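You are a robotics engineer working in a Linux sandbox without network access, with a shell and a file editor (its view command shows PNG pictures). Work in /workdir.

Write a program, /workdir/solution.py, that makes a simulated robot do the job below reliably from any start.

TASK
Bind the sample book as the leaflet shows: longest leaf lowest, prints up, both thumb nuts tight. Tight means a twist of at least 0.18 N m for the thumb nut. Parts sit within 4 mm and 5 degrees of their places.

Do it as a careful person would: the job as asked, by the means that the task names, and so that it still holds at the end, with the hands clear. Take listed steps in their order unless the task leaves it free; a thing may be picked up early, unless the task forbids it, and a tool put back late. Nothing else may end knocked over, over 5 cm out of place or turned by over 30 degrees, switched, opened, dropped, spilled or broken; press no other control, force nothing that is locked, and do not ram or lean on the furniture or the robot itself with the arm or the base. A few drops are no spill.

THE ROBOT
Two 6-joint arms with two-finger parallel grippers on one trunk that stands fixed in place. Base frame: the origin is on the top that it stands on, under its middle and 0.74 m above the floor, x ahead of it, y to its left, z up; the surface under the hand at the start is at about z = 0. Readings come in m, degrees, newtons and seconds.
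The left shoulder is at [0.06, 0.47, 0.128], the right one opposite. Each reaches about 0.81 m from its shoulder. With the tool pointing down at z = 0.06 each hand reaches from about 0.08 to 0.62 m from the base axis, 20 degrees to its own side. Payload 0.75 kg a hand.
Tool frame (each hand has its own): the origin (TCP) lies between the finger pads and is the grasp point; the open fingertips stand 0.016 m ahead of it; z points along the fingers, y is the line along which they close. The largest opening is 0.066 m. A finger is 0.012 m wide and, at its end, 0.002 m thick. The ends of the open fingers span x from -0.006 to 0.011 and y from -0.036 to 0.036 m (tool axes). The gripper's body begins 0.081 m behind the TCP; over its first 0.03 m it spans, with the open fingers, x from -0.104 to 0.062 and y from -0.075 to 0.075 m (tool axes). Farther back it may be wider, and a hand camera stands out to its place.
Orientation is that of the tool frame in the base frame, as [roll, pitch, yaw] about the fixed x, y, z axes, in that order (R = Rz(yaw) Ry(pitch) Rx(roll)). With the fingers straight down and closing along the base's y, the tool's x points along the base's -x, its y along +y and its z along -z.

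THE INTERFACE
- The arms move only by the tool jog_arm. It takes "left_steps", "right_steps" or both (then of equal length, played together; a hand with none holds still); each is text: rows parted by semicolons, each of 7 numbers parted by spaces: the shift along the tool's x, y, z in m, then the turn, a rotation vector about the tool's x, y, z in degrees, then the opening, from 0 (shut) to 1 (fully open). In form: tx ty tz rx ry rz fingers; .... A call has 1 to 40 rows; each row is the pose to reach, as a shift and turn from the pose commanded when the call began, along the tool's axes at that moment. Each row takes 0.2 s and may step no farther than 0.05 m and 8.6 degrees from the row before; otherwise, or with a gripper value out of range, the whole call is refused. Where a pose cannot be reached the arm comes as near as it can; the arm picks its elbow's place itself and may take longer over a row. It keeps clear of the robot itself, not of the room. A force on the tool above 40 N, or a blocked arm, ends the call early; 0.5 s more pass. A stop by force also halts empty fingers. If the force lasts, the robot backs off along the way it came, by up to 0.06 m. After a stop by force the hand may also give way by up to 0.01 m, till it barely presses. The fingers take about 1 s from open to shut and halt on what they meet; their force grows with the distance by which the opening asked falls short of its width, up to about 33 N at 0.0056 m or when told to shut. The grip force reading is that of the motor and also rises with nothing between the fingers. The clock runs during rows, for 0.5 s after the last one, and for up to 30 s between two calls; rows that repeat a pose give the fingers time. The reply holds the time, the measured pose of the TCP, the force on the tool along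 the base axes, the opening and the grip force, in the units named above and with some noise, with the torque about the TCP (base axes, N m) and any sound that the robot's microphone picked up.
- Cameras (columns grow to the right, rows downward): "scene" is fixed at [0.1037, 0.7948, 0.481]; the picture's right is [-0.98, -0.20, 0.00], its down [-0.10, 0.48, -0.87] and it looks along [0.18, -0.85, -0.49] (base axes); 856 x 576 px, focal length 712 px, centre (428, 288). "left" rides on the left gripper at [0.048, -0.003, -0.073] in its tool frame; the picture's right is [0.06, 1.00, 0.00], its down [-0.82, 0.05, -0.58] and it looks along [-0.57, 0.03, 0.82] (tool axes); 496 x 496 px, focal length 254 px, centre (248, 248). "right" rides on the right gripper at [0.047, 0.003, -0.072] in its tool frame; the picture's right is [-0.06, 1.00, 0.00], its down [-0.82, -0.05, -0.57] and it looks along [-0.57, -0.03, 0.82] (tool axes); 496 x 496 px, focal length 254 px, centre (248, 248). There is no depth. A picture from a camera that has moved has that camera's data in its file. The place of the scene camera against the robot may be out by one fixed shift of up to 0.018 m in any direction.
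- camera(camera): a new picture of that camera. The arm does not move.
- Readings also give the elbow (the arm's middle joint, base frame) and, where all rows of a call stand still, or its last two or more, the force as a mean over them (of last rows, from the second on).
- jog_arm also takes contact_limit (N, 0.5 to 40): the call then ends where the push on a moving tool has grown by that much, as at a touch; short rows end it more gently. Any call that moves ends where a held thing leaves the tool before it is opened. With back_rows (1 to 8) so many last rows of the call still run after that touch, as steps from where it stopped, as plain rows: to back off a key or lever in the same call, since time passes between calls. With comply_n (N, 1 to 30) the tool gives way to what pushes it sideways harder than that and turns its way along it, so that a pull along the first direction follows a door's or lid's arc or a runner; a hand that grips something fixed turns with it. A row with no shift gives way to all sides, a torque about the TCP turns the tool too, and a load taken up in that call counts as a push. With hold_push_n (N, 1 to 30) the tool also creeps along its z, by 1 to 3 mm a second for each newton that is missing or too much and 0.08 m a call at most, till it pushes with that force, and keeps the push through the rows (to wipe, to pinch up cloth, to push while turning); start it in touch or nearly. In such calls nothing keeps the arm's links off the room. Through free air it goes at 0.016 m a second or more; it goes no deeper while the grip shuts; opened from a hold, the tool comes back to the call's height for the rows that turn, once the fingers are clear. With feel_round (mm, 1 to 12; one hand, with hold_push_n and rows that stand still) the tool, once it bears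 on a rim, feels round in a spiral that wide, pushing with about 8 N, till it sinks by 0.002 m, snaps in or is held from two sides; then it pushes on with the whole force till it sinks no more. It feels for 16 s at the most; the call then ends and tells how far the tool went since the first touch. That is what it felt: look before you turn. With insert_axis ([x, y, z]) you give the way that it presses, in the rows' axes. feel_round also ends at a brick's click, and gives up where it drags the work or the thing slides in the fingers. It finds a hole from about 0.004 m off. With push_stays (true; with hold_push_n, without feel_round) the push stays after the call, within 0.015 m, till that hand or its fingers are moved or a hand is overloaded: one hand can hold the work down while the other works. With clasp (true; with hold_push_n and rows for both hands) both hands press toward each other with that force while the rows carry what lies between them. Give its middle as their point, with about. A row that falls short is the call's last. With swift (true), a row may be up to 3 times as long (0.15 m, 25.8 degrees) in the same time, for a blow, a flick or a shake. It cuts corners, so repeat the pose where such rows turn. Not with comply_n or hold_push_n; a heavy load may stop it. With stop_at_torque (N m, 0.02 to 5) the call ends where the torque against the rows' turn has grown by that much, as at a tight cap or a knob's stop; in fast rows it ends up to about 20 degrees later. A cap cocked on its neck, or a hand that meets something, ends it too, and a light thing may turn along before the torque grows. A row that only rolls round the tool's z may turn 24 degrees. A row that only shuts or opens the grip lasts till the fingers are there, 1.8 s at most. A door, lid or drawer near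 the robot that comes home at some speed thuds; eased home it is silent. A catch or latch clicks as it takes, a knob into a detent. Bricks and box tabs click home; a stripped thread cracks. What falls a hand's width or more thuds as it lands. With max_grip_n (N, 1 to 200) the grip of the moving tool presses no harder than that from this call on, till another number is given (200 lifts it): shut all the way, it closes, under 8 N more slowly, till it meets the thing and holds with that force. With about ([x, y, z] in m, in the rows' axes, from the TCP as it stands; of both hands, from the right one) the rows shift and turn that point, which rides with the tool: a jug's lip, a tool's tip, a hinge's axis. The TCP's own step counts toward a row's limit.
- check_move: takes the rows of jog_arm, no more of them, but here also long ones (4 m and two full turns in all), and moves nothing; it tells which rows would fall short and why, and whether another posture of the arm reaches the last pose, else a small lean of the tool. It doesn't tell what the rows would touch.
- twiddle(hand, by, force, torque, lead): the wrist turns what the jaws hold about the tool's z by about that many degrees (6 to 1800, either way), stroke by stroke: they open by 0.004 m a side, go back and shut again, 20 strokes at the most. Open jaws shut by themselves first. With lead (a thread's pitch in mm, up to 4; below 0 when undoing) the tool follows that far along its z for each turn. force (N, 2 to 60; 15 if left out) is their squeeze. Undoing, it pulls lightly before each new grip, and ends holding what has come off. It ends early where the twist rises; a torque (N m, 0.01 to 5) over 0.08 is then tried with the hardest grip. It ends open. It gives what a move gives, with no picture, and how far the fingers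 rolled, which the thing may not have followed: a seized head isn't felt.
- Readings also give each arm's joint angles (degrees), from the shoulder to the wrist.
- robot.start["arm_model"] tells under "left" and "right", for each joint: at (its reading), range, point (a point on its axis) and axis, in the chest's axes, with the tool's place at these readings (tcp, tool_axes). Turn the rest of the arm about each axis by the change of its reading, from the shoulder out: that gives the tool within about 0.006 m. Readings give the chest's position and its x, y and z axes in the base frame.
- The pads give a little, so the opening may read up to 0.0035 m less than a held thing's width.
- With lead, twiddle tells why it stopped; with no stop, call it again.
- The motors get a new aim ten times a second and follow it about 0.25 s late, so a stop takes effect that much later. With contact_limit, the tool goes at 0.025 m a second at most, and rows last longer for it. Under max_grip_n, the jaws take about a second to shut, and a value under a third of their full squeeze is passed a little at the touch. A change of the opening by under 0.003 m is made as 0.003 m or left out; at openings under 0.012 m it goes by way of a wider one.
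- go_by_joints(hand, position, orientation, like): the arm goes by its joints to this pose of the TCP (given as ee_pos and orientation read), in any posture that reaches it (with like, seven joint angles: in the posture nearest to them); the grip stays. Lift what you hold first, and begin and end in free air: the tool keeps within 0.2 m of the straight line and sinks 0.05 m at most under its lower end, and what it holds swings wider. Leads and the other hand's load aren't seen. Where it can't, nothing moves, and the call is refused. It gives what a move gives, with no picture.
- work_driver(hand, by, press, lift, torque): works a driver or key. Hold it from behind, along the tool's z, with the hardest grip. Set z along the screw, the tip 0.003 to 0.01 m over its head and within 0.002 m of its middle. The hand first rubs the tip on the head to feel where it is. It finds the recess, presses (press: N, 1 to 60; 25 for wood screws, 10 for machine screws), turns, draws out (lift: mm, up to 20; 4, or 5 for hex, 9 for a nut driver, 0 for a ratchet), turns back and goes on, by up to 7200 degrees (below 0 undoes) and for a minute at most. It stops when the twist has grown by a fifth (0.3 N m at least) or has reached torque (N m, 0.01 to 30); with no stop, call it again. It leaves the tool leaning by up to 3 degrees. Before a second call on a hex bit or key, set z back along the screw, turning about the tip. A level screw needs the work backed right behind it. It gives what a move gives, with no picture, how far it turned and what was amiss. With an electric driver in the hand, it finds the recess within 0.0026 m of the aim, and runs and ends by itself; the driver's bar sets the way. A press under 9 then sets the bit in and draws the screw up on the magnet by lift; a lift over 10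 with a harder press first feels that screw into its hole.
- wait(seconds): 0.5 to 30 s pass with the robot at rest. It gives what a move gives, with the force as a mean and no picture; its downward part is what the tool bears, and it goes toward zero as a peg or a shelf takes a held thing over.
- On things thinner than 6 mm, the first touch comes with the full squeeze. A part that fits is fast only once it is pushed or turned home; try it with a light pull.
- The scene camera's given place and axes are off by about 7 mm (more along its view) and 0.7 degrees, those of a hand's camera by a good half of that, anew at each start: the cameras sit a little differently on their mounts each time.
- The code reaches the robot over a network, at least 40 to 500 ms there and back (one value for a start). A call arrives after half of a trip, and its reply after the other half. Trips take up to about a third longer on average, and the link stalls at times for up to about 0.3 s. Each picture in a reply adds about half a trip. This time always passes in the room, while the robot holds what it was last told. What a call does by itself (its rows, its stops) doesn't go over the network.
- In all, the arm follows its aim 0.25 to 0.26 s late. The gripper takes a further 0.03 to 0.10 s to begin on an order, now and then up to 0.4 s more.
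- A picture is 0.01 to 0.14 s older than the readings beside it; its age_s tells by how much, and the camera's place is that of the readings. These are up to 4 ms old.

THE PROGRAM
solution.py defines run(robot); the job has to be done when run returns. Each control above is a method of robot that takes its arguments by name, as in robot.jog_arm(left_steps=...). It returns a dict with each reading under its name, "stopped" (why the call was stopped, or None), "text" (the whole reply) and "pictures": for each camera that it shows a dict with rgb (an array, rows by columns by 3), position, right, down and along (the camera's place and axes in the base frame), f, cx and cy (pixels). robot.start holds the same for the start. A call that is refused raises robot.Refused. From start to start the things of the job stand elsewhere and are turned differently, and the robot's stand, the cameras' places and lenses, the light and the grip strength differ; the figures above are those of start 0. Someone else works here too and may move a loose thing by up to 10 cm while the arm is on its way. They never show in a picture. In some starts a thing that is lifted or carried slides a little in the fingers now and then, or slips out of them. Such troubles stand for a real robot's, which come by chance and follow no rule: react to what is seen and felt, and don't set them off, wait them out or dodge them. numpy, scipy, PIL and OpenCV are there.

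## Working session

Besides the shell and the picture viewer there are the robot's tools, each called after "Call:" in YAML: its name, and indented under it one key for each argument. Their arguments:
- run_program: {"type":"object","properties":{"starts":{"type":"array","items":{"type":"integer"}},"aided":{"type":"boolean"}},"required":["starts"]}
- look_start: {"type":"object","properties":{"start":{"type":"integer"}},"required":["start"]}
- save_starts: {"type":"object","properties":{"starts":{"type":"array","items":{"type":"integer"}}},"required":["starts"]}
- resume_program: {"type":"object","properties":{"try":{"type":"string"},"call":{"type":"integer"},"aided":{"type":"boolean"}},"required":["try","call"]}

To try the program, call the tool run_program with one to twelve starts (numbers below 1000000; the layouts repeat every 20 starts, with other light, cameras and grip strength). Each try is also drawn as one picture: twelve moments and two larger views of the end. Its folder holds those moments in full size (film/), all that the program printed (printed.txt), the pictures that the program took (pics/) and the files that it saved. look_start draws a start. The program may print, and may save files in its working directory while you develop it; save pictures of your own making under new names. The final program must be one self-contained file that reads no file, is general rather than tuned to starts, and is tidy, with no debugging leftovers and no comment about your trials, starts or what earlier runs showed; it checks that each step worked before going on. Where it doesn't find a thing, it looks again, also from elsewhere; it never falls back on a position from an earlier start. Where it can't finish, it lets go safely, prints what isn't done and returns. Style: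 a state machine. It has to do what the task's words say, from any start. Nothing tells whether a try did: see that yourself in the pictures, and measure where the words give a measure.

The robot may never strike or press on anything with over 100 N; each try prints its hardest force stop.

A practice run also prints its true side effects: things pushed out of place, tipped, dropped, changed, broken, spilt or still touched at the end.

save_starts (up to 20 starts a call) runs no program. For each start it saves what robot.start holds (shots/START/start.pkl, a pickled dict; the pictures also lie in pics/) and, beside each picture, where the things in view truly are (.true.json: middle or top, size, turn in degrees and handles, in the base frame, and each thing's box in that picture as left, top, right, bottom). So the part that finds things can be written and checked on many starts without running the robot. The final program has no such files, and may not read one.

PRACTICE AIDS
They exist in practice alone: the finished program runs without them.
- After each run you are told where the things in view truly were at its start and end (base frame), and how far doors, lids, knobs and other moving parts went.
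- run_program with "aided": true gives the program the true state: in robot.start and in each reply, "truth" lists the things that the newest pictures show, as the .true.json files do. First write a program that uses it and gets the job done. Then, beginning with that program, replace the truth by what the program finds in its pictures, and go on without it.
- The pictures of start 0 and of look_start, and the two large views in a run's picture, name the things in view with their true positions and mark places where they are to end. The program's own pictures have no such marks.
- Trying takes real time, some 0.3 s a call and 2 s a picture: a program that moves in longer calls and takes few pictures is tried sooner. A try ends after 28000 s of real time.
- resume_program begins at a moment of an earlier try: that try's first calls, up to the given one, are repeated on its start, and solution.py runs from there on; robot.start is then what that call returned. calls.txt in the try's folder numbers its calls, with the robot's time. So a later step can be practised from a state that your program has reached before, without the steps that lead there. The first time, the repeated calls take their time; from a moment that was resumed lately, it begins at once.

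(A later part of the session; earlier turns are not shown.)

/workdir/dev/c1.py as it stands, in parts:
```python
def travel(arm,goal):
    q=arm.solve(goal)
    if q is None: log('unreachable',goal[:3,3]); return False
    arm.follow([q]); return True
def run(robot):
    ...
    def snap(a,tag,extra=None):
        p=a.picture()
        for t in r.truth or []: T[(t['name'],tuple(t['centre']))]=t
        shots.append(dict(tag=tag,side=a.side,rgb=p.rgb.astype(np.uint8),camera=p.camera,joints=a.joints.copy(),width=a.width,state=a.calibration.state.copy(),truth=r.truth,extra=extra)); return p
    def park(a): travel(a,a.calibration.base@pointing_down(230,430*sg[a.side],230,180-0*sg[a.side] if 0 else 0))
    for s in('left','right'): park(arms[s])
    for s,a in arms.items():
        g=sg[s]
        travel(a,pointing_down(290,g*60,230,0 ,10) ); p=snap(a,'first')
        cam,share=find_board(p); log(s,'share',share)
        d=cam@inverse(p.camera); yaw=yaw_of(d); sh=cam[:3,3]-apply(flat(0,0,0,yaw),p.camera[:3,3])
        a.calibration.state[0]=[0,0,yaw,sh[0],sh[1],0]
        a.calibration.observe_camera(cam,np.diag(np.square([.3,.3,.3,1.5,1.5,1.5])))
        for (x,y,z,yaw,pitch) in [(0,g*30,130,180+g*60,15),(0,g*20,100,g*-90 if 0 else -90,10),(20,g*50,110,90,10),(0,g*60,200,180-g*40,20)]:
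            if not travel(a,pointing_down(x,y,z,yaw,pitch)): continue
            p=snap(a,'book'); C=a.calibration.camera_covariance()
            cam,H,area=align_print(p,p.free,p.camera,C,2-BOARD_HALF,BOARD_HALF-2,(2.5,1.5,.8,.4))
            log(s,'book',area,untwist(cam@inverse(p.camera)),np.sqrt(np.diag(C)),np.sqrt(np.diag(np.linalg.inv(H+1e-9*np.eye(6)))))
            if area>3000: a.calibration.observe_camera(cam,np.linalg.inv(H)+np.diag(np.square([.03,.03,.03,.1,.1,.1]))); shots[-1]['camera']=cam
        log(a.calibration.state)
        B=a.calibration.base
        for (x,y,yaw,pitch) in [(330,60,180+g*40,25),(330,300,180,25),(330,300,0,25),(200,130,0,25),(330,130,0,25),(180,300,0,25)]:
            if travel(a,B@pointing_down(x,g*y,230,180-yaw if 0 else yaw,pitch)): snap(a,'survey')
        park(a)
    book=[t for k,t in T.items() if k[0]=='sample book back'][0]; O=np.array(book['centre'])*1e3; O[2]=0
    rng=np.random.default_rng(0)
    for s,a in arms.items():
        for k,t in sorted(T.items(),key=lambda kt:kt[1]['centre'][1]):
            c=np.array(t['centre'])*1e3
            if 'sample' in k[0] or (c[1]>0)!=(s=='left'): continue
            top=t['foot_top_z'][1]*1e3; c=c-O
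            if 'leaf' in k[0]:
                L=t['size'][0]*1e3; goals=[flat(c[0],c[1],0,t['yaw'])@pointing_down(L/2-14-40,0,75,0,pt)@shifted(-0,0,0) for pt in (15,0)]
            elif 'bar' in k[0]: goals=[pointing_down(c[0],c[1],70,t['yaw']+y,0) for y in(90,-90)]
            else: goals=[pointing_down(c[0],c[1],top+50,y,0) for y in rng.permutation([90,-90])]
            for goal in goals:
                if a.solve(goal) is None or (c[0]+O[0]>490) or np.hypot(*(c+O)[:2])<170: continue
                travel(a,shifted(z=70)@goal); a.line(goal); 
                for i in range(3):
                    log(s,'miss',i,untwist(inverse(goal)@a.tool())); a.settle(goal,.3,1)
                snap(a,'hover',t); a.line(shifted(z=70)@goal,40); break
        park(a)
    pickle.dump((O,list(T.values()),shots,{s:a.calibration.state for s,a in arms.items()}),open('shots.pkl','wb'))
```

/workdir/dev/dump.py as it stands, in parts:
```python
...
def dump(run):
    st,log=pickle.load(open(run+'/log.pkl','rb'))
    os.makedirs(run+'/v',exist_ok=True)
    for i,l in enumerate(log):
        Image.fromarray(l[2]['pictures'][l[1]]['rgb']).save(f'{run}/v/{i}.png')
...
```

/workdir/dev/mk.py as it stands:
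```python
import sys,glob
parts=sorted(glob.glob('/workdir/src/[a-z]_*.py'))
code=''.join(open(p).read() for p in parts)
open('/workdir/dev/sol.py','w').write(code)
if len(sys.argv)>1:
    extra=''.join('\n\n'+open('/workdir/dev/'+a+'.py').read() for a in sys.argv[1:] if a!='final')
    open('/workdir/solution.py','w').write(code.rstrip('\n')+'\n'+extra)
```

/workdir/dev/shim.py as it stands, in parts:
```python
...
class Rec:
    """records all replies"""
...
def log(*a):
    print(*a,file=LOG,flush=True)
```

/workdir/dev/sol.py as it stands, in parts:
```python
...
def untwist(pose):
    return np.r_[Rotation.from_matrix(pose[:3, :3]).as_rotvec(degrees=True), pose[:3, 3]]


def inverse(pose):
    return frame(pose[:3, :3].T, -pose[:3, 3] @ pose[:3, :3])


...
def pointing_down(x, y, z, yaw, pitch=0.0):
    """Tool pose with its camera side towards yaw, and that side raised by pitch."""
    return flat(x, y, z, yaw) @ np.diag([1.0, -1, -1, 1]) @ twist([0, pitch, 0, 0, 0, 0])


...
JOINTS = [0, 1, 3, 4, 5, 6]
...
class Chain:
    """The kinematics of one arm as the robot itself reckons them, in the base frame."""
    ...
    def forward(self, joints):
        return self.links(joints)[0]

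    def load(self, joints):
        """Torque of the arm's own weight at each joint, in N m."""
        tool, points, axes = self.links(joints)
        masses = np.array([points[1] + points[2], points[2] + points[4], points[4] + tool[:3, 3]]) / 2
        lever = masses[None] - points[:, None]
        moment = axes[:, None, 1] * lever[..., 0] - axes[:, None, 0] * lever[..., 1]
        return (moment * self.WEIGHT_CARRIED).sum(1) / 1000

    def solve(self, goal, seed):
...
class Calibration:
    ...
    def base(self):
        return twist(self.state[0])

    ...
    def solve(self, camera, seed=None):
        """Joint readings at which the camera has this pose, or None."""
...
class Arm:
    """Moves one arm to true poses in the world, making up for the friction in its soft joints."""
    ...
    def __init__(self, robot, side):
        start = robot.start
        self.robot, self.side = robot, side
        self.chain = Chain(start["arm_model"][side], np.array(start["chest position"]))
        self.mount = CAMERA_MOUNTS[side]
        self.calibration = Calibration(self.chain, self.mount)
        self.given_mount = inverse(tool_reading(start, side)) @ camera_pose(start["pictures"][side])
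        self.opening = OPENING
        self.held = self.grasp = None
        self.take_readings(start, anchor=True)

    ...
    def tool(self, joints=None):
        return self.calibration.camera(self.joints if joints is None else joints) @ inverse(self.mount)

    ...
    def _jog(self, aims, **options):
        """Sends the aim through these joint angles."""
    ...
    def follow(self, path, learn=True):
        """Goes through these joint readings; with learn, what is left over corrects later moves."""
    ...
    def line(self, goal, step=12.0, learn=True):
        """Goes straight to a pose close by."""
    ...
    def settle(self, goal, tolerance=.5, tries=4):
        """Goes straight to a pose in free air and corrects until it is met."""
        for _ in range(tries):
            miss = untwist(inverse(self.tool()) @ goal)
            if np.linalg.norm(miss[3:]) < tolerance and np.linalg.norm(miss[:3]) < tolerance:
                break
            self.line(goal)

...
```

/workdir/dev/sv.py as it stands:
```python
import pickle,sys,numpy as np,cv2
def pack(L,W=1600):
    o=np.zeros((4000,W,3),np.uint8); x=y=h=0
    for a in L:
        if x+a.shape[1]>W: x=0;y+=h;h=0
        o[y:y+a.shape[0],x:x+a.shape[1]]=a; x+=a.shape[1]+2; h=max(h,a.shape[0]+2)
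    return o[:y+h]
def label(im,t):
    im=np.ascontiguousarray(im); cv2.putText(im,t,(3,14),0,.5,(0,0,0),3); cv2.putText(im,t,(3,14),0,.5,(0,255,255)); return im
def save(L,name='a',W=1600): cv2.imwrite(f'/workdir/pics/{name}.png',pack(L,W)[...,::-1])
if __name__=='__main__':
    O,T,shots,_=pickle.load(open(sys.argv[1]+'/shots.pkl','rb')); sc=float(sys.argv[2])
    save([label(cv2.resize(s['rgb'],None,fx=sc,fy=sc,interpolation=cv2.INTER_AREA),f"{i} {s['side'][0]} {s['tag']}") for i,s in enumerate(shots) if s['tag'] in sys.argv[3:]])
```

```bash
cd /workdir; cat runs/007*/log.txt
```

```text
c 2.0 [ 1.84  0.54  0.36  0.88  0.27 -1.63] [0.29 2.15 2.04 0.94 1.55 3.48] [-0.02 -0.03 -0.    0.09 -0.02 -0.1 ]
a 0.06 [ 1.88  0.54  0.3   0.9   0.36 -1.59] [0.31 2.21 2.16 0.98 1.52 3.5 ] 
a 0.06 [ 0.15  0.16  0.35  0.27  0.12 -0.14] [2.1  2.65 2.17 1.67 1.82 2.11] 
a 0.06 [ 0.22  0.26  0.12  0.46  0.26 -0.03] [2.09 2.61 2.46 1.54 1.74 2.06] 
a 0.06 [0.28 0.23 0.2  0.49 0.24 0.03] [2.09 2.69 2.44 1.57 1.82 2.06] 
a 0.06 [ 0.07  0.31  0.26  0.59  0.33 -0.18] [2.36 2.67 2.44 1.53 1.79 2.33] 
a 0.06 [ 0.2   0.23  0.4   0.39 -0.07 -0.03] [2.29 2.82 2.36 1.79 2.25 2.24] 
a 0.06 [ 0.23  0.17  0.4   0.47 -0.05 -0.02] [2.32 2.94 2.42 1.77 2.29 2.29] 
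a 0.06 [ 0.3   0.16  0.46  0.5  -0.06  0.04] [2.31 3.   2.42 1.8  2.36 2.29] 
a 0.06 [ 0.14  0.22  0.53  0.6   0.04 -0.12] [2.53 3.01 2.41 1.76 2.32 2.51] 
a 0.06 [ 0.21  0.26  0.33  0.6   0.1  -0.07] [2.52 3.02 2.67 1.82 2.32 2.52] 
a 0.06 [ 0.1   0.14  0.41  0.73  0.15 -0.2 ] [2.69 3.21 2.65 1.75 2.33 2.71] 
a 0.06 [ 0.16  0.07  0.42  0.58 -0.2  -0.15] [2.69 3.34 2.7  1.96 2.74 2.72] 
b -0.08 [ 0.09  0.    0.32  0.5  -0.27 -0.22] [2.68 3.33 2.72 1.96 2.73 2.71] 
b -0.08 [ 0.03 -0.2   0.31  0.39 -0.45 -0.3 ] [2.66 3.45 2.65 1.99 2.83 2.71] 
b -0.08 [-0.06 -0.24  0.19  0.42 -0.46 -0.3 ] [2.67 3.41 2.69 1.88 2.76 2.63] 
b -0.08 [-0.11 -0.35  0.12  0.34 -0.53 -0.36] [2.64 3.44 2.68 1.88 2.75 2.61] 
b -0.08 [-0.16 -0.44  0.05  0.37 -0.19 -0.39] [2.61 3.45 2.67 1.77 2.33 2.56] 
b -0.08 [-0.2  -0.49 -0.02  0.22 -0.23 -0.51] [2.57 3.42 2.66 1.84 2.29 2.6 ] 
b -0.08 [-0.19 -0.61 -0.01  0.28 -0.16 -0.52] [2.48 3.46 2.57 1.7  2.14 2.53] 
b -0.08 [-0.2  -0.62 -0.02  0.24 -0.25 -0.52] [2.41 3.39 2.5  1.66 2.15 2.45] 
b -0.08 [-0.12 -0.74 -0.04  0.23 -0.21 -0.45] [2.25 3.43 2.44 1.59 2.03 2.3 ] 
b -0.08 [-0.13 -0.84  0.07  0.11 -0.37 -0.44] [2.18 3.44 2.25 1.63 2.11 2.21] 
b -0.08 [-0.23 -0.95  0.09  0.34 -0.23 -0.48] [2.2  3.47 2.15 1.32 1.89 2.17] 
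b -0.08 [-0.16 -0.92 -0.07  0.3  -0.19 -0.52] [2.05 3.36 2.23 1.28 1.77 2.13] 
b -0.08 [-0.24 -1.02 -0.02  0.49 -0.22 -0.55] [2.05 3.38 2.1  1.01 1.72 2.08] 
b -0.08 [-0.08 -1.15  0.03  0.34 -0.33 -0.27] [1.81 3.44 1.97 1.08 1.75 1.72] 
b -0.08 [-0.05 -1.2  -0.05  0.2  -0.14 -0.2 ] [1.7  3.41 1.97 1.14 1.48 1.57] 
b -0.08 [-0.07 -1.3  -0.08  0.13 -0.24 -0.23] [1.64 3.43 1.92 1.13 1.5  1.52] 
b -0.08 [-0.13 -1.15 -0.11  0.26 -0.   -0.29] [1.62 3.2  1.87 0.92 1.18 1.5 ] 
b -0.08 [-0.22 -1.22 -0.07  0.4  -0.19 -0.43] [1.63 3.18 1.75 0.7  1.29 1.56] 
b -0.08 [-0.23 -1.3  -0.14  0.34 -0.27 -0.44] [1.56 3.19 1.74 0.68 1.29 1.49] 
b -0.08 [-0.13 -1.36 -0.03  0.26 -0.33 -0.32] [1.38 3.17 1.55 0.68 1.27 1.29] 
b -0.08 [-0.17 -1.36  0.06  0.41 -0.27 -0.38] [1.34 3.09 1.38 0.45 1.13 1.27] 
b -0.08 [-0.22 -1.41 -0.05  0.42 -0.3  -0.46] [1.31 3.06 1.41 0.36 1.08 1.27] 
c 0.2 [ 0.05 -1.16  0.11  0.6  -0.01 -0.07] [1.24 3.01 1.45 0.38 0.99 1.08] [-0.04 -0.02 -0.02  0.1   0.02 -0.03]
d 0.2 [ 0.27 -0.97  0.31  0.7   0.13  0.06] [1.22 3.01 1.45 0.48 1.05 1.15] 
d 0.2 [ 0.27 -0.83  0.5   0.53  0.08 -0.17] [1.42 3.08 1.46 0.85 1.3  1.58] 
c 0.2 [ 0.11 -0.59  0.32  0.68  0.25 -0.24] [1.78 3.03 1.84 0.9  1.33 1.85] [ 0.02 -0.05 -0.03  0.07  0.04 -0.  ]
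d 0.2 [ 0.16 -0.33  0.49  0.56  0.12 -0.13] [1.93 2.98 1.87 1.22 1.66 1.94] 
d 0.2 [ 0.   -0.2   0.6   0.71  0.11 -0.2 ] [2.29 3.05 1.96 1.27 1.87 2.21] 
c 0.2 [ 0.08  0.05  0.66  0.72 -0.07 -0.02] [2.41 3.   2.1  1.46 2.25 2.23] [-0.   -0.08  0.12  0.15 -0.09 -0.05]
d 0.2 [ 0.22  0.18  0.36  0.56  0.18 -0.24] [2.47 3.07 2.6  1.82 2.2  2.65] 
d 0.2 [ 0.24  0.27  0.23  0.54  0.34 -0.21] [2.65 3.17 2.93 2.04 2.24 2.82] 
c 0.2 [ 0.24  0.42 -0.06  0.5   0.48 -0.12] [2.85 3.22 3.42 2.28 2.3  2.93] [-0.04 -0.02 -0.06  0.11  0.02 -0.07]
d 0.2 [ 0.24  0.37  0.1   0.46  0.51 -0.11] [3.05 3.48 3.46 2.52 2.47 3.12] 
d 0.2 [ 0.1   0.26  0.34  0.66  0.31 -0.22] [3.39 3.79 3.42 2.52 2.87 3.43] 
e -0.4 [-0.14 -0.11 -0.09  0.44 -0.12 -0.5 ] [3.23 3.76 3.45 2.34 2.9  3.31] 
e -0.4 [-0.23 -0.52 -0.38  0.57 -0.26 -0.39] [2.92 3.77 3.34 1.81 2.64 2.8 ] 
e -0.4 [-0.17 -1.01 -0.35  0.34 -0.23 -0.5 ] [2.46 3.85 2.91 1.64 2.21 2.51] 
e -0.4 [-0.18 -1.21 -0.58  0.26  0.07 -0.2 ] [2.07 3.65 2.74 1.32 1.51 1.81] 
e -0.4 [-0.31 -1.35 -0.43  0.36 -0.22 -0.56] [1.8  3.4  2.19 0.82 1.4  1.77] 
e -0.4 [-0.06 -1.51 -0.13  0.28 -0.44 -0.49] [1.15 3.16 1.49 0.5  1.22 1.3 ] 
e -0.4 [-0.24 -1.7  -0.5   0.43 -0.19 -0.05] [ 0.93  2.95  1.46 -0.05  0.57  0.46] 
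e -0.4 [-0.39 -2.05 -0.63  0.64 -0.51 -0.42] [ 0.68  2.9   1.19 -0.66  0.49  0.43] 
f 0.8 [ 0.47 -1.26  0.21  0.73  0.06  0.01] [0.62 2.9  1.15 0.05 0.72 0.8 ] 
f 0.8 [ 0.19 -0.45  0.57  0.45  0.3   0.13] [1.7  2.9  1.59 1.13 1.28 1.48] 
f 0.8 [0.26 0.07 0.32 0.47 0.36 0.01] [2.43 3.17 2.64 1.91 2.02 2.4 ] 
f 0.8 [ 0.24  0.11  0.57  0.72  0.14 -0.2 ] [3.25 3.94 3.19 2.46 3.04 3.41] 
f 0.8 [ 0.14 -0.05  0.63  0.74  0.41  0.02] [4.15 4.9  3.93 3.24 3.57 3.99] 
f 0.8 [ 0.22  0.02  0.69  0.72  0.22 -0.23] [4.87 5.63 4.67 4.06 4.56 5.04] 
g -2.0 [ 0.11 -1.64  0.06  0.37 -0.63 -0.08] [2.98 5.29 3.3  2.41 3.41 2.89] 
g -2.0 [-0.04 -1.15 -0.42  0.43 -0.41 -0.59] [1.13 2.8  1.78 0.35 1.19 1.4 ] 
g -2.0 [-0.15 -2.31 -0.6   0.7  -1.06  0.8 ] [-0.76  1.96 -0.04 -1.92 -0.16 -1.99] 
g -2.0 [ 0.4  -1.83 -1.4   0.75 -0.67  0.84] [-3.31 -0.52 -1.24 -3.97 -2.55 -4.03] 
h -0.2 [ 0.35 -2.07 -1.33  0.8  -0.72  1.04] [-3.46 -0.48 -1.51 -4.22 -2.7  -4.43] 
h -0.2 [ 0.32 -2.27 -1.18  0.92 -0.85  0.96] [-3.63 -0.48 -1.86 -4.54 -2.77 -4.55] 
h -0.2 [ 0.47 -2.07 -1.34  0.99 -0.67  1.24] [-3.98 -0.88 -1.9  -4.81 -3.15 -5.03] 
h -0.2 [ 0.42 -2.16 -1.51  0.91 -0.52  1.03] [-4.13 -0.99 -1.93 -4.93 -3.5  -5.02] 
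```

View /workdir/runs/007_start2/film.png

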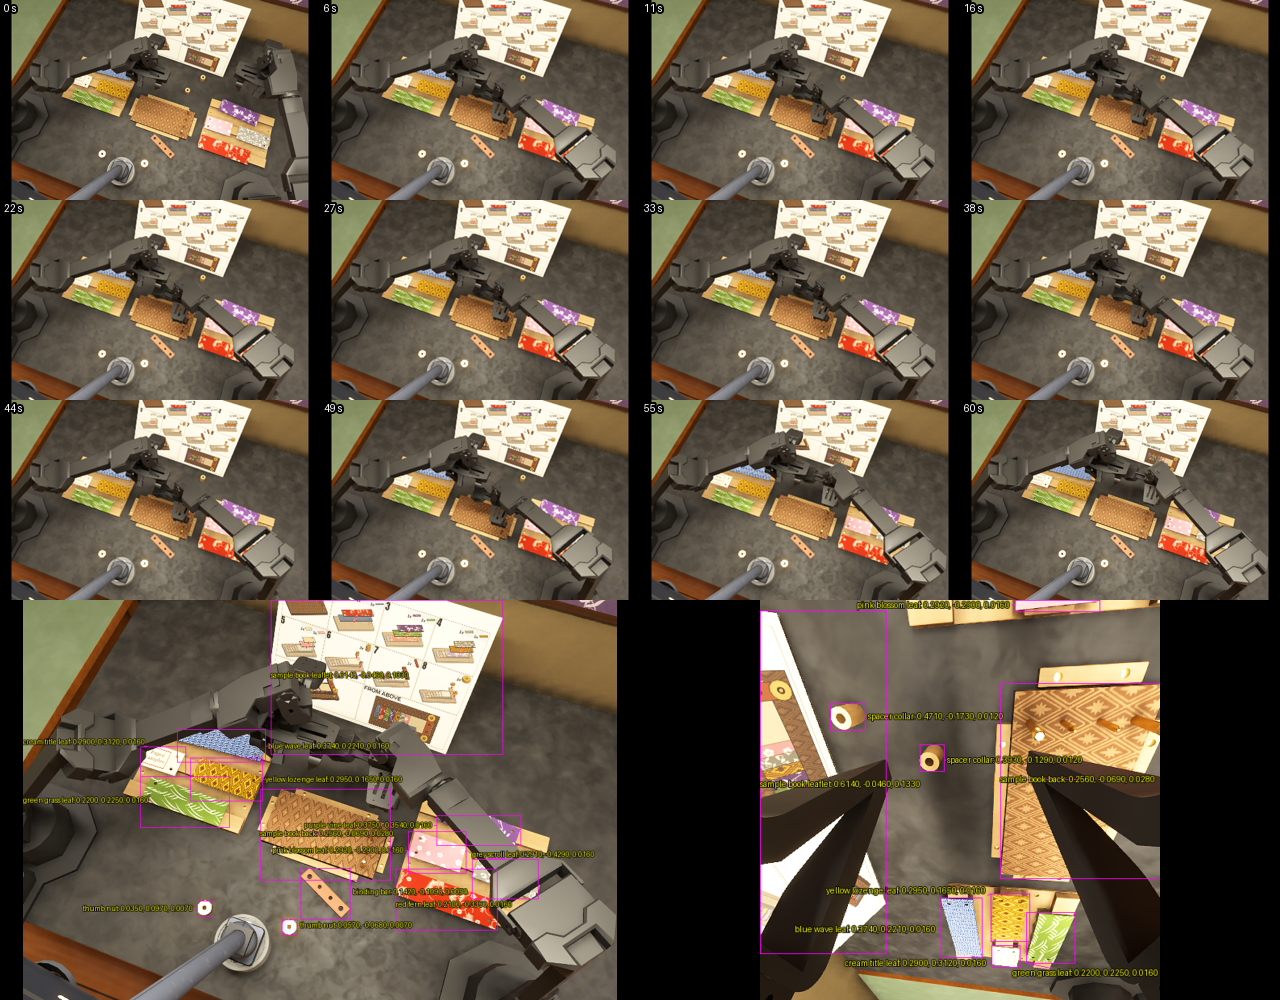

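```bash
cd /workdir; python3 - <<'E'
import pickle
f=open('runs/007_start2/calls.pkl','rb'); i=0
while 1:
    try: n,kw,r=pickle.load(f)
    except EOFError: break
    if n=='jog_arm' and (i<6 or i>58): print(i,r['time_s'],r['right_ee_pos'],r['right_orientation'],r['right_ft_force'],r['right_joint angles'])
    i+=1
E
```

```text
1 3.2 [0.3118, -0.1603, 0.1172] [-179.8, -5.8, -93.7] [3.9, -2.3, 0.9] [52.6, 13.7, 0.0, 93.6, -3.5, 77.4, -32.9]
2 4.0 [0.2862, -0.1606, 0.0966] [176.5, -9.4, -93.1] [4.7, -2.3, 2.6] [54.9, 15.5, 0.0, 95.6, -2.1, 78.8, -31.2]
4 4.8 [0.2857, -0.1609, 0.0957] [176.4, -9.5, -93.1] [4.4, -2.1, 2.3] [54.9, 15.6, 0.0, 95.7, -2.0, 78.8, -31.2]
5 5.7 [0.2732, -0.1539, 0.0928] [175.2, -9.7, -90.0] [-0.5, -1.1, 0.4] [56.7, 15.9, 0.0, 95.8, -1.3, 79.0, -32.6]
59 44.5 [0.2847, -0.1552, 0.092] [176.4, -9.6, -89.9] [1.1, 0.7, -1.0] [55.7, 16.5, 0.0, 95.1, -2.5, 78.5, -33.5]
60 45.3 [0.2889, -0.155, 0.0933] [177.2, -9.1, -89.2] [-0.3, 0.6, -4.4] [55.5, 16.2, 0.0, 95.1, -3.1, 77.8, -34.2]
61 46.1 [0.293, -0.1557, 0.0949] [177.9, -9.1, -89.3] [-0.3, -1.3, -8.2] [55.3, 16.2, 0.0, 94.7, -3.6, 77.8, -34.2]
62 46.9 [0.291, -0.1551, 0.095] [177.3, -8.9, -89.9] [2.3, 0.5, -3.1] [55.2, 16.2, 0.0, 94.7, -3.0, 77.9, -33.9]
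63 47.6 [0.2796, -0.1524, 0.0933] [176.0, -9.2, -89.7] [0.9, 0.9, 0.7] [56.3, 16.2, 0.0, 95.2, -1.9, 78.5, -33.2]
64 48.4 [0.2687, -0.1552, 0.0875] [174.4, -10.6, -89.9] [0.3, -0.6, -0.7] [57.0, 16.5, 0.0, 96.2, -1.1, 79.3, -32.3]
65 49.2 [0.2589, -0.1572, 0.0811] [172.9, -12.4, -90.0] [1.5, 0.8, 0.6] [57.8, 17.3, 0.0, 96.7, -0.5, 80.3, -31.3]
66 50.0 [0.2481, -0.1585, 0.0726] [171.2, -14.0, -89.6] [-0.1, -0.3, 1.4] [58.7, 18.3, 0.0, 97.5, 0.2, 80.8, -30.7]
67 50.7 [0.2376, -0.1618, 0.0664] [169.5, -15.9, -89.8] [1.2, 0.4, 0.3] [59.4, 19.0, 0.0, 98.3, 1.1, 81.8, -29.7]
68 51.5 [0.2588, -0.1608, 0.0723] [171.8, -13.9, -89.5] [-0.3, 0.0, -1.9] [57.5, 18.6, 0.0, 96.9, -0.5, 80.6, -31.8]
69 52.3 [0.2846, -0.1566, 0.0932] [176.6, -9.6, -90.0] [0.5, 1.1, -1.4] [55.7, 16.1, 0.0, 95.3, -2.7, 78.4, -33.3]
70 53.0 [0.3097, -0.1567, 0.1069] [-179.8, -7.5, -88.2] [0.2, -1.8, -7.6] [53.8, 15.3, 0.0, 93.5, -4.9, 77.1, -36.7]
71 54.0 [0.3379, -0.1607, 0.1306] [-174.7, -4.1, -88.4] [0.2, -3.8, -9.7] [51.3, 12.8, 0.0, 92.3, -6.9, 74.6, -38.8]
72 55.4 [0.3405, -0.1605, 0.1318] [-174.3, -4.0, -88.1] [-0.6, -4.1, -9.3] [51.1, 12.8, 0.0, 92.1, -7.2, 74.5, -39.1]
73 56.7 [0.3435, -0.1605, 0.1337] [-173.8, -3.9, -88.1] [-0.6, -5.1, -10.4] [51.0, 12.8, 0.0, 91.8, -7.6, 74.5, -39.2]
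74 58.1 [0.347, -0.1616, 0.137] [-173.1, -3.5, -87.9] [-0.4, -3.6, -8.7] [50.6, 12.4, 0.0, 91.7, -7.9, 74.1, -39.7]
75 59.5 [0.3489, -0.1615, 0.1381] [-172.7, -3.2, -88.0] [-0.8, -4.1, -10.1] [50.4, 12.3, 0.0, 91.6, -7.9, 73.7, -39.8]
```

```bash
cd /workdir; cat > dev/c2.py <<'E'
def run(robot):
    r=Rec(robot); l=Arm(r,'left'); l.follow([l.solve(pointing_down(230,430,230,180))]); a=Arm(r,'right'); out=[]
    q=a.solve(pointing_down(290,-150,170,-90,5)); a.follow([q]); 
    def step(d,tag,hold=0):
        a._jog([a.aim+d]*(1+hold)); out.append((tag,a.aim.copy(),a.joints.copy(),np.array(r.last['right_joint angles'])[JOINTS]))
    one=np.array([1,1,-1,1,1,1.])
    step(one*2,'c')
    for rep in range(2):
        for i in range(50): step(-one*.06,'a')
        for i in range(50): step(one*.06,'a')
    for i in range(15): step(-one*.3,'b')
    for i in range(15): step(one*.3,'b')
    for i in range(10): step(-one*.8,'c')
    for i in range(10): step(one*.8,'c')
    rng=np.random.default_rng(0); base=a.aim.copy()
    for i in range(20):
        c=base+rng.uniform(-1,1,6)*.7
        a._jog([c+one*(-1)**k*amp*np.array([.5,1,.8,.5,.5,.5]) for k,amp in enumerate(np.linspace(1.5,0,10))]); out.append(('d',a.aim.copy(),a.joints.copy(),None))
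    for i in range(20):
        c=base+rng.uniform(-1,1,6)*.7
        a._jog([c-one*k for k in (2.5,2.5,1.5,1,.6,.3,0)]); out.append(('e',a.aim.copy(),a.joints.copy(),None))
    for i in range(20):
        c=base+rng.uniform(-1,1,6)*.7
        a._jog([c-one*k for k in (2.5,2.5,2.5,0)]); out.append(('f',a.aim.copy(),a.joints.copy(),None))
    pickle.dump(out,open('out.pkl','wb'))
E
python3 dev/mk.py shim c2; cat dev/plot.py
```

```text
import numpy as np,cv2
COL=[(200,0,0),(0,0,220),(0,150,0),(0,160,220),(180,0,180),(150,150,0),(0,0,0),(120,120,120)]
def scat(x,y,c=None,title='',W=300,H=300):
    im=np.full((H,W,3),255,np.uint8); x=np.array(x);y=np.array(y)
    if len(x)==0: return im
    c=np.zeros(len(x),int) if c is None else np.array(c,int)
    x0,x1,y0,y1=x.min(),x.max()+1e-6,y.min(),y.max()+1e-6
    fx=lambda v:int(35+(v-x0)/(x1-x0)*(W-45)); fy=lambda v:int(H-20-(v-y0)/(y1-y0)*(H-40))
    def ticks(a,b):
        s=10**np.floor(np.log10((b-a)/3)); s*=1 if (b-a)/s<7 else 2 if (b-a)/s<14 else 5
        return np.arange(np.ceil(a/s),np.floor(b/s)+1)*s
    for t in ticks(x0,x1): cv2.line(im,(fx(t),15),(fx(t),H-20),(220,220,220)); cv2.putText(im,'%.3g'%t,(fx(t)-8,H-6),0,.35,(0,0,0))
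    for t in ticks(y0,y1): cv2.line(im,(35,fy(t)),(W,fy(t)),(220,220,220)); cv2.putText(im,'%.3g'%t,(0,fy(t)+4),0,.35,(0,0,0))
    for a,b,k in zip(x,y,c): cv2.circle(im,(fx(a),fy(b)),2,COL[k%8],-1)
    cv2.putText(im,title,(40,12),0,.4,(0,0,0)); return im
```

Call:
run_program:
  starts: [2]
  aided: true

```text
start 2: the program ran to its end; ended at 319 s after 313 calls; force stops 0; side effects: none; picture: runs/008_start2/film.png
truly, at the start (base frame, m): blue wave leaf middle [0.374, 0.221, 0.016], turned -86.0 degrees; red fern leaf middle [0.21, -0.335, 0.016], turned -90.0 degrees; green grass leaf middle [0.22, 0.225, 0.016], turned 90.0 degrees; purple vine leaf middle [0.375, -0.354, 0.016], turned -96.0 degrees; yellow lozenge leaf middle [0.295, 0.165, 0.016], turned -90.0 degrees; grey scroll leaf middle [0.291, -0.429, 0.016], turned -91.0 degrees; pink blossom leaf middle [0.292, -0.29, 0.016], turned 91.0 degrees; cream title leaf middle [0.29, 0.312, 0.016], turned -89.0 degrees; binding bar middle [0.142, -0.109, 0.005], turned 154.0 degrees; spacer collar middle [0.393, -0.129, 0.012], turned 109.0 degrees; spacer collar middle [0.471, -0.173, 0.012], turned 151.0 degrees; thumb nut middle [0.035, 0.097, 0.007], turned 109.0 degrees; thumb nut middle [0.057, -0.068, 0.007], turned 150.0 degrees; sample book back middle [0.255, -0.07, 0.028], turned -90.0 degrees; sample book leaflet middle [0.614, -0.046, 0.133], turned -92.0 degrees
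truly, at the end (base frame, m): blue wave leaf middle [0.374, 0.221, 0.016], turned -86.0 degrees; red fern leaf middle [0.21, -0.335, 0.016], turned -90.0 degrees; green grass leaf middle [0.22, 0.225, 0.016], turned 90.0 degrees; purple vine leaf middle [0.375, -0.354, 0.016], turned -96.0 degrees; yellow lozenge leaf middle [0.295, 0.165, 0.016], turned -90.0 degrees; grey scroll leaf middle [0.291, -0.429, 0.016], turned -91.0 degrees; pink blossom leaf middle [0.292, -0.29, 0.016], turned 91.0 degrees; cream title leaf middle [0.29, 0.312, 0.016], turned -89.0 degrees; binding bar middle [0.142, -0.109, 0.005], turned 154.0 degrees; spacer collar middle [0.393, -0.129, 0.012], turned 109.0 degrees; spacer collar middle [0.471, -0.173, 0.012], turned 151.0 degrees; thumb nut middle [0.035, 0.097, 0.007], turned 109.0 degrees; thumb nut middle [0.057, -0.068, 0.007], turned 150.0 degrees; sample book back middle [0.255, -0.07, 0.028], turned -90.0 degrees; sample book leaflet middle [0.614, -0.046, 0.133], turned -92.0 degrees
```

```bash
cd /workdir/dev; cat > p1.py <<'E'
import pickle,numpy as np,cv2,glob
from sv import *
np.set_printoptions(suppress=True,precision=2,linewidth=160)
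out=pickle.load(open(sorted(glob.glob('../runs/*/out.pkl'))[-1],'rb'))
A=np.array([o[1] for o in out]);Q=np.array([o[2] for o in out]);T=np.array([o[0] for o in out])
L=[]
for j in range(6):
    im=np.full((500,520,3),255,np.uint8); m=T=='a'; x=A[m,j]; y=Q[m,j]; x0=x.min()-.2; y0=y.mean()-1.7
    for g in np.arange(0,3.6,.5): cv2.line(im,(0,int(500-g*147)),(520,int(500-g*147)),(220,220,220)); cv2.line(im,(int(g*147),0),(int(g*147),500),(220,220,220))
    for k in range(len(x)-1): cv2.line(im,(int((x[k]-x0)*147),int(500-(y[k]-y0)*147)),(int((x[k+1]-x0)*147),int(500-(y[k+1]-y0)*147)),[(255,0,0),(0,0,255),(255,160,0),(0,180,180)][k//50],1,16)
    L.append(label(im,f'joint {j}'))
save(L)
for t,n in (('b',15),('c',10)):
    D=(A-Q)[T==t][-2*n:]
    for s in(slice(5 if t=='b' else 2,n),slice(n+(5 if t=='b' else 2),2*n)): print(t,D[s].mean(0),D[s].std(0))
D=(A-Q)[T=='a']
for s in (slice(130,150),slice(180,200)): print('a',D[s].mean(0),D[s].std(0))
for t in 'def': D=(A-Q)[T==t]; print(t,D.mean(0),D.std(0))
E
python3 p1.py
```

```text
b [-0.2  -1.22  0.42  0.26 -0.29 -0.25] [0.1  0.08 0.16 0.13 0.2  0.18]
b [ 0.06  0.25 -0.52  0.65  0.25 -0.04] [0.08 0.13 0.22 0.13 0.22 0.11]
c [-0.21 -1.16  0.5   0.21 -0.42 -0.31] [0.09 0.08 0.1  0.15 0.1  0.12]
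c [-0.03  0.34 -0.58  0.6   0.22 -0.09] [0.07 0.09 0.12 0.12 0.14 0.12]
a [-0.17 -1.46  0.9   0.23 -0.39 -0.4 ] [0.07 0.09 0.11 0.16 0.09 0.05]
a [ 0.01  0.16 -0.27  0.67  0.03 -0.1 ] [0.08 0.1  0.11 0.16 0.15 0.12]
d [-0.08 -0.64  0.02  0.42 -0.05 -0.17] [0.09 0.15 0.17 0.05 0.11 0.12]
e [ 0.03  0.2  -0.44  0.7   0.16 -0.07] [0.08 0.13 0.19 0.09 0.19 0.16]
f [ 0.01  0.29 -0.57  0.64  0.22  0.09] [0.17 0.23 0.37 0.11 0.25 0.16]
```

View /workdir/pics/a.png

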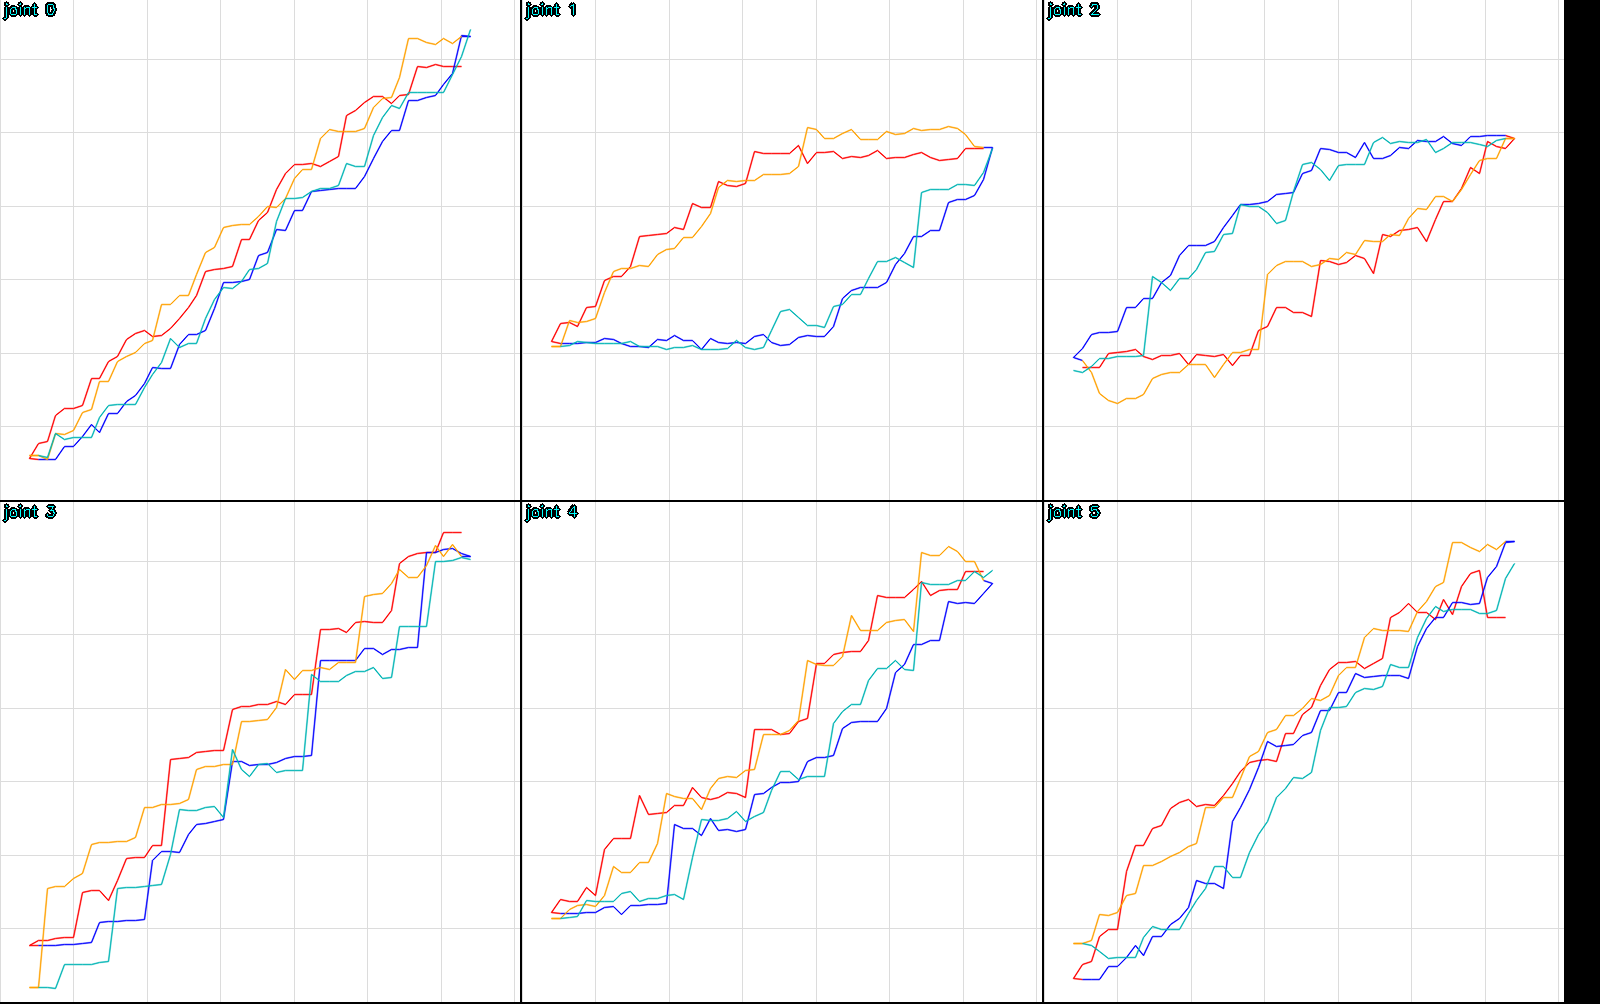

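```bash
cd /workdir/dev; cat > p2.py <<'E'
import pickle,numpy as np,cv2,glob
from sv import *
from sol import *
np.set_printoptions(suppress=True,precision=2,linewidth=160)
d=sorted(glob.glob('../runs/*/out.pkl'))[-1]
out=pickle.load(open(d,'rb')); f=open(d.replace('out','calls'),'rb'); st=pickle.load(f)[2]
F=[]
while 1:
    try: n,kw,r=pickle.load(f); F.append(r['right_ft_force']+r['right_wrist_torque'])
    except EOFError: break
F=np.array(F[-len(out):])
ch=Chain(st['arm_model']['right'],np.array(st['chest position']))
A=np.array([o[1] for o in out]);Q=np.array([o[2] for o in out]);T=np.array([o[0] for o in out])
E=np.array([np.r_[untwist(ch.forward(q)@inverse(ch.forward(a)))[:3],ch.forward(q)[:3,3]-ch.forward(a)[:3,3]] for a,q in zip(A,Q)])
L=[]
def tr(Y,t,sc):
    im=np.full((260,1590,3),255,np.uint8)
    for g in range(-12,13): cv2.line(im,(0,130-g*20),(1590,130-g*20),(220,220,220))
    for j in range(Y.shape[1]):
        y=Y[:,j]-np.median(Y[:,j])
        for k in range(len(y)-1): cv2.line(im,(k*5,int(130-y[k]*20/sc)),(k*5+5,int(130-y[k+1]*20/sc)),[(255,0,0),(0,160,0),(0,0,255)][j],1,16)
    return label(im,f'{t} grid {sc}')
save([tr(E[:,3:5],'xy',1),tr(E[:,5:],'z',2),tr(E[:,:3],'rot',.2),tr(F[:,:3],'F',2)])
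for t in 'def': print(t,E[T==t].std(0))
E
python3 p2.py
```

```text
d [0.15 0.08 0.1  0.67 0.58 1.26]
e [0.11 0.09 0.15 0.49 0.47 0.51]
f [0.14 0.09 0.12 1.09 1.04 0.62]
```

View /workdir/pics/a.png

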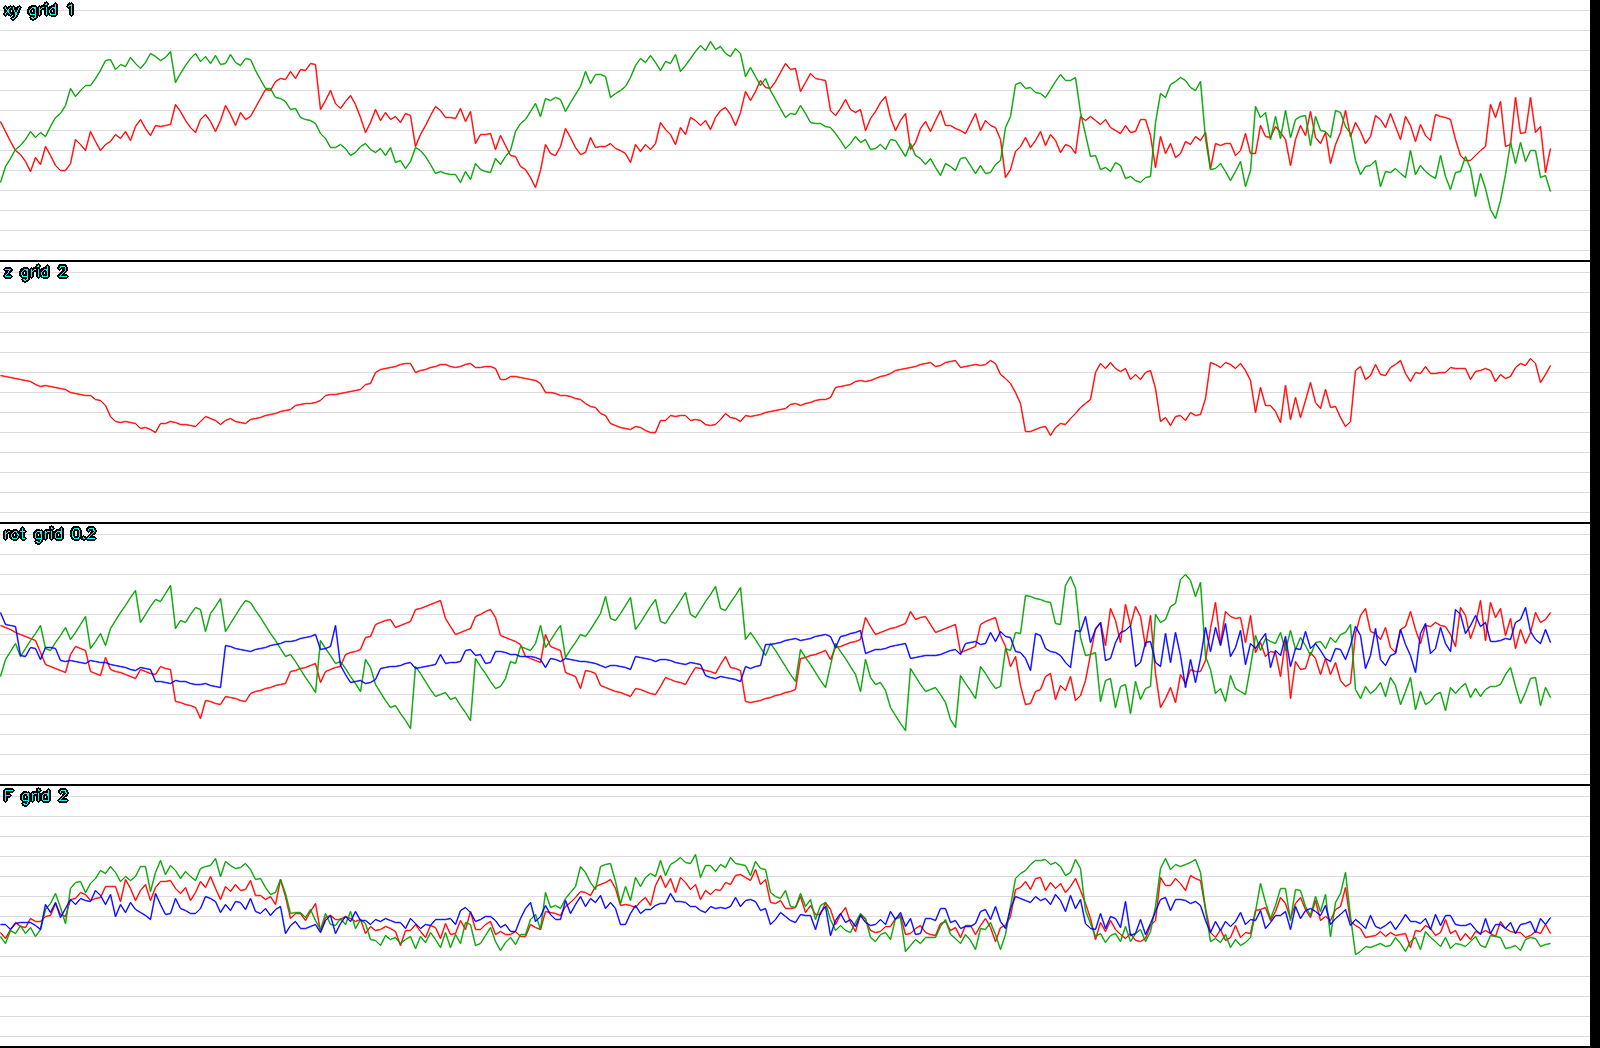

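```bash
cd /workdir; python3 - <<'E'
s=open('dev/c1.py').read()
s=s.replace("def park(a): travel(a,a.calibration.base@pointing_down(230,430*sg[a.side],230,180-0*sg[a.side] if 0 else 0))","def park(a): travel(a,a.calibration.base@pointing_down(260,440*sg[a.side],250,180))")
s=s.replace("pointing_down(290,g*60,230,0 ,10)","pointing_down(255,g*150,230,90*g,10)")
s=s.replace("[(0,g*30,130,180+g*60,15),(0,g*20,100,g*-90 if 0 else -90,10),(20,g*50,110,90,10),(0,g*60,200,180-g*40,20)]","[(0,g*30,140,90*g,15),(20,g*30,130,180,10),(-10,g*40,110,-90*g,10),(0,g*70,190,-120*g,20)]")
s=s.replace("for (x,y,yaw,pitch) in [(330,60,180+g*40,25),(330,300,180,25),(330,300,0,25),(200,130,0,25),(330,130,0,25),(180,300,0,25)]:","for (x,y,yaw,pitch) in [(300,130,-90,10),(230,170,180,15),(370,330,160,15),(280,380,90,10),(300,200,20,10)]:")
s=s.replace("pointing_down(x,g*y,230,180-yaw if 0 else yaw,pitch)","pointing_down(x,g*y,250,g*yaw,pitch)")
s=s.replace("""                for i in range(3):
                    log(s,'miss',i,untwist(inverse(goal)@a.tool())); a.settle(goal,.3,1)
""","")
open('dev/c1.py','w').write(s)
E
python3 dev/mk.py shim c1
```

```text
(no output)
```

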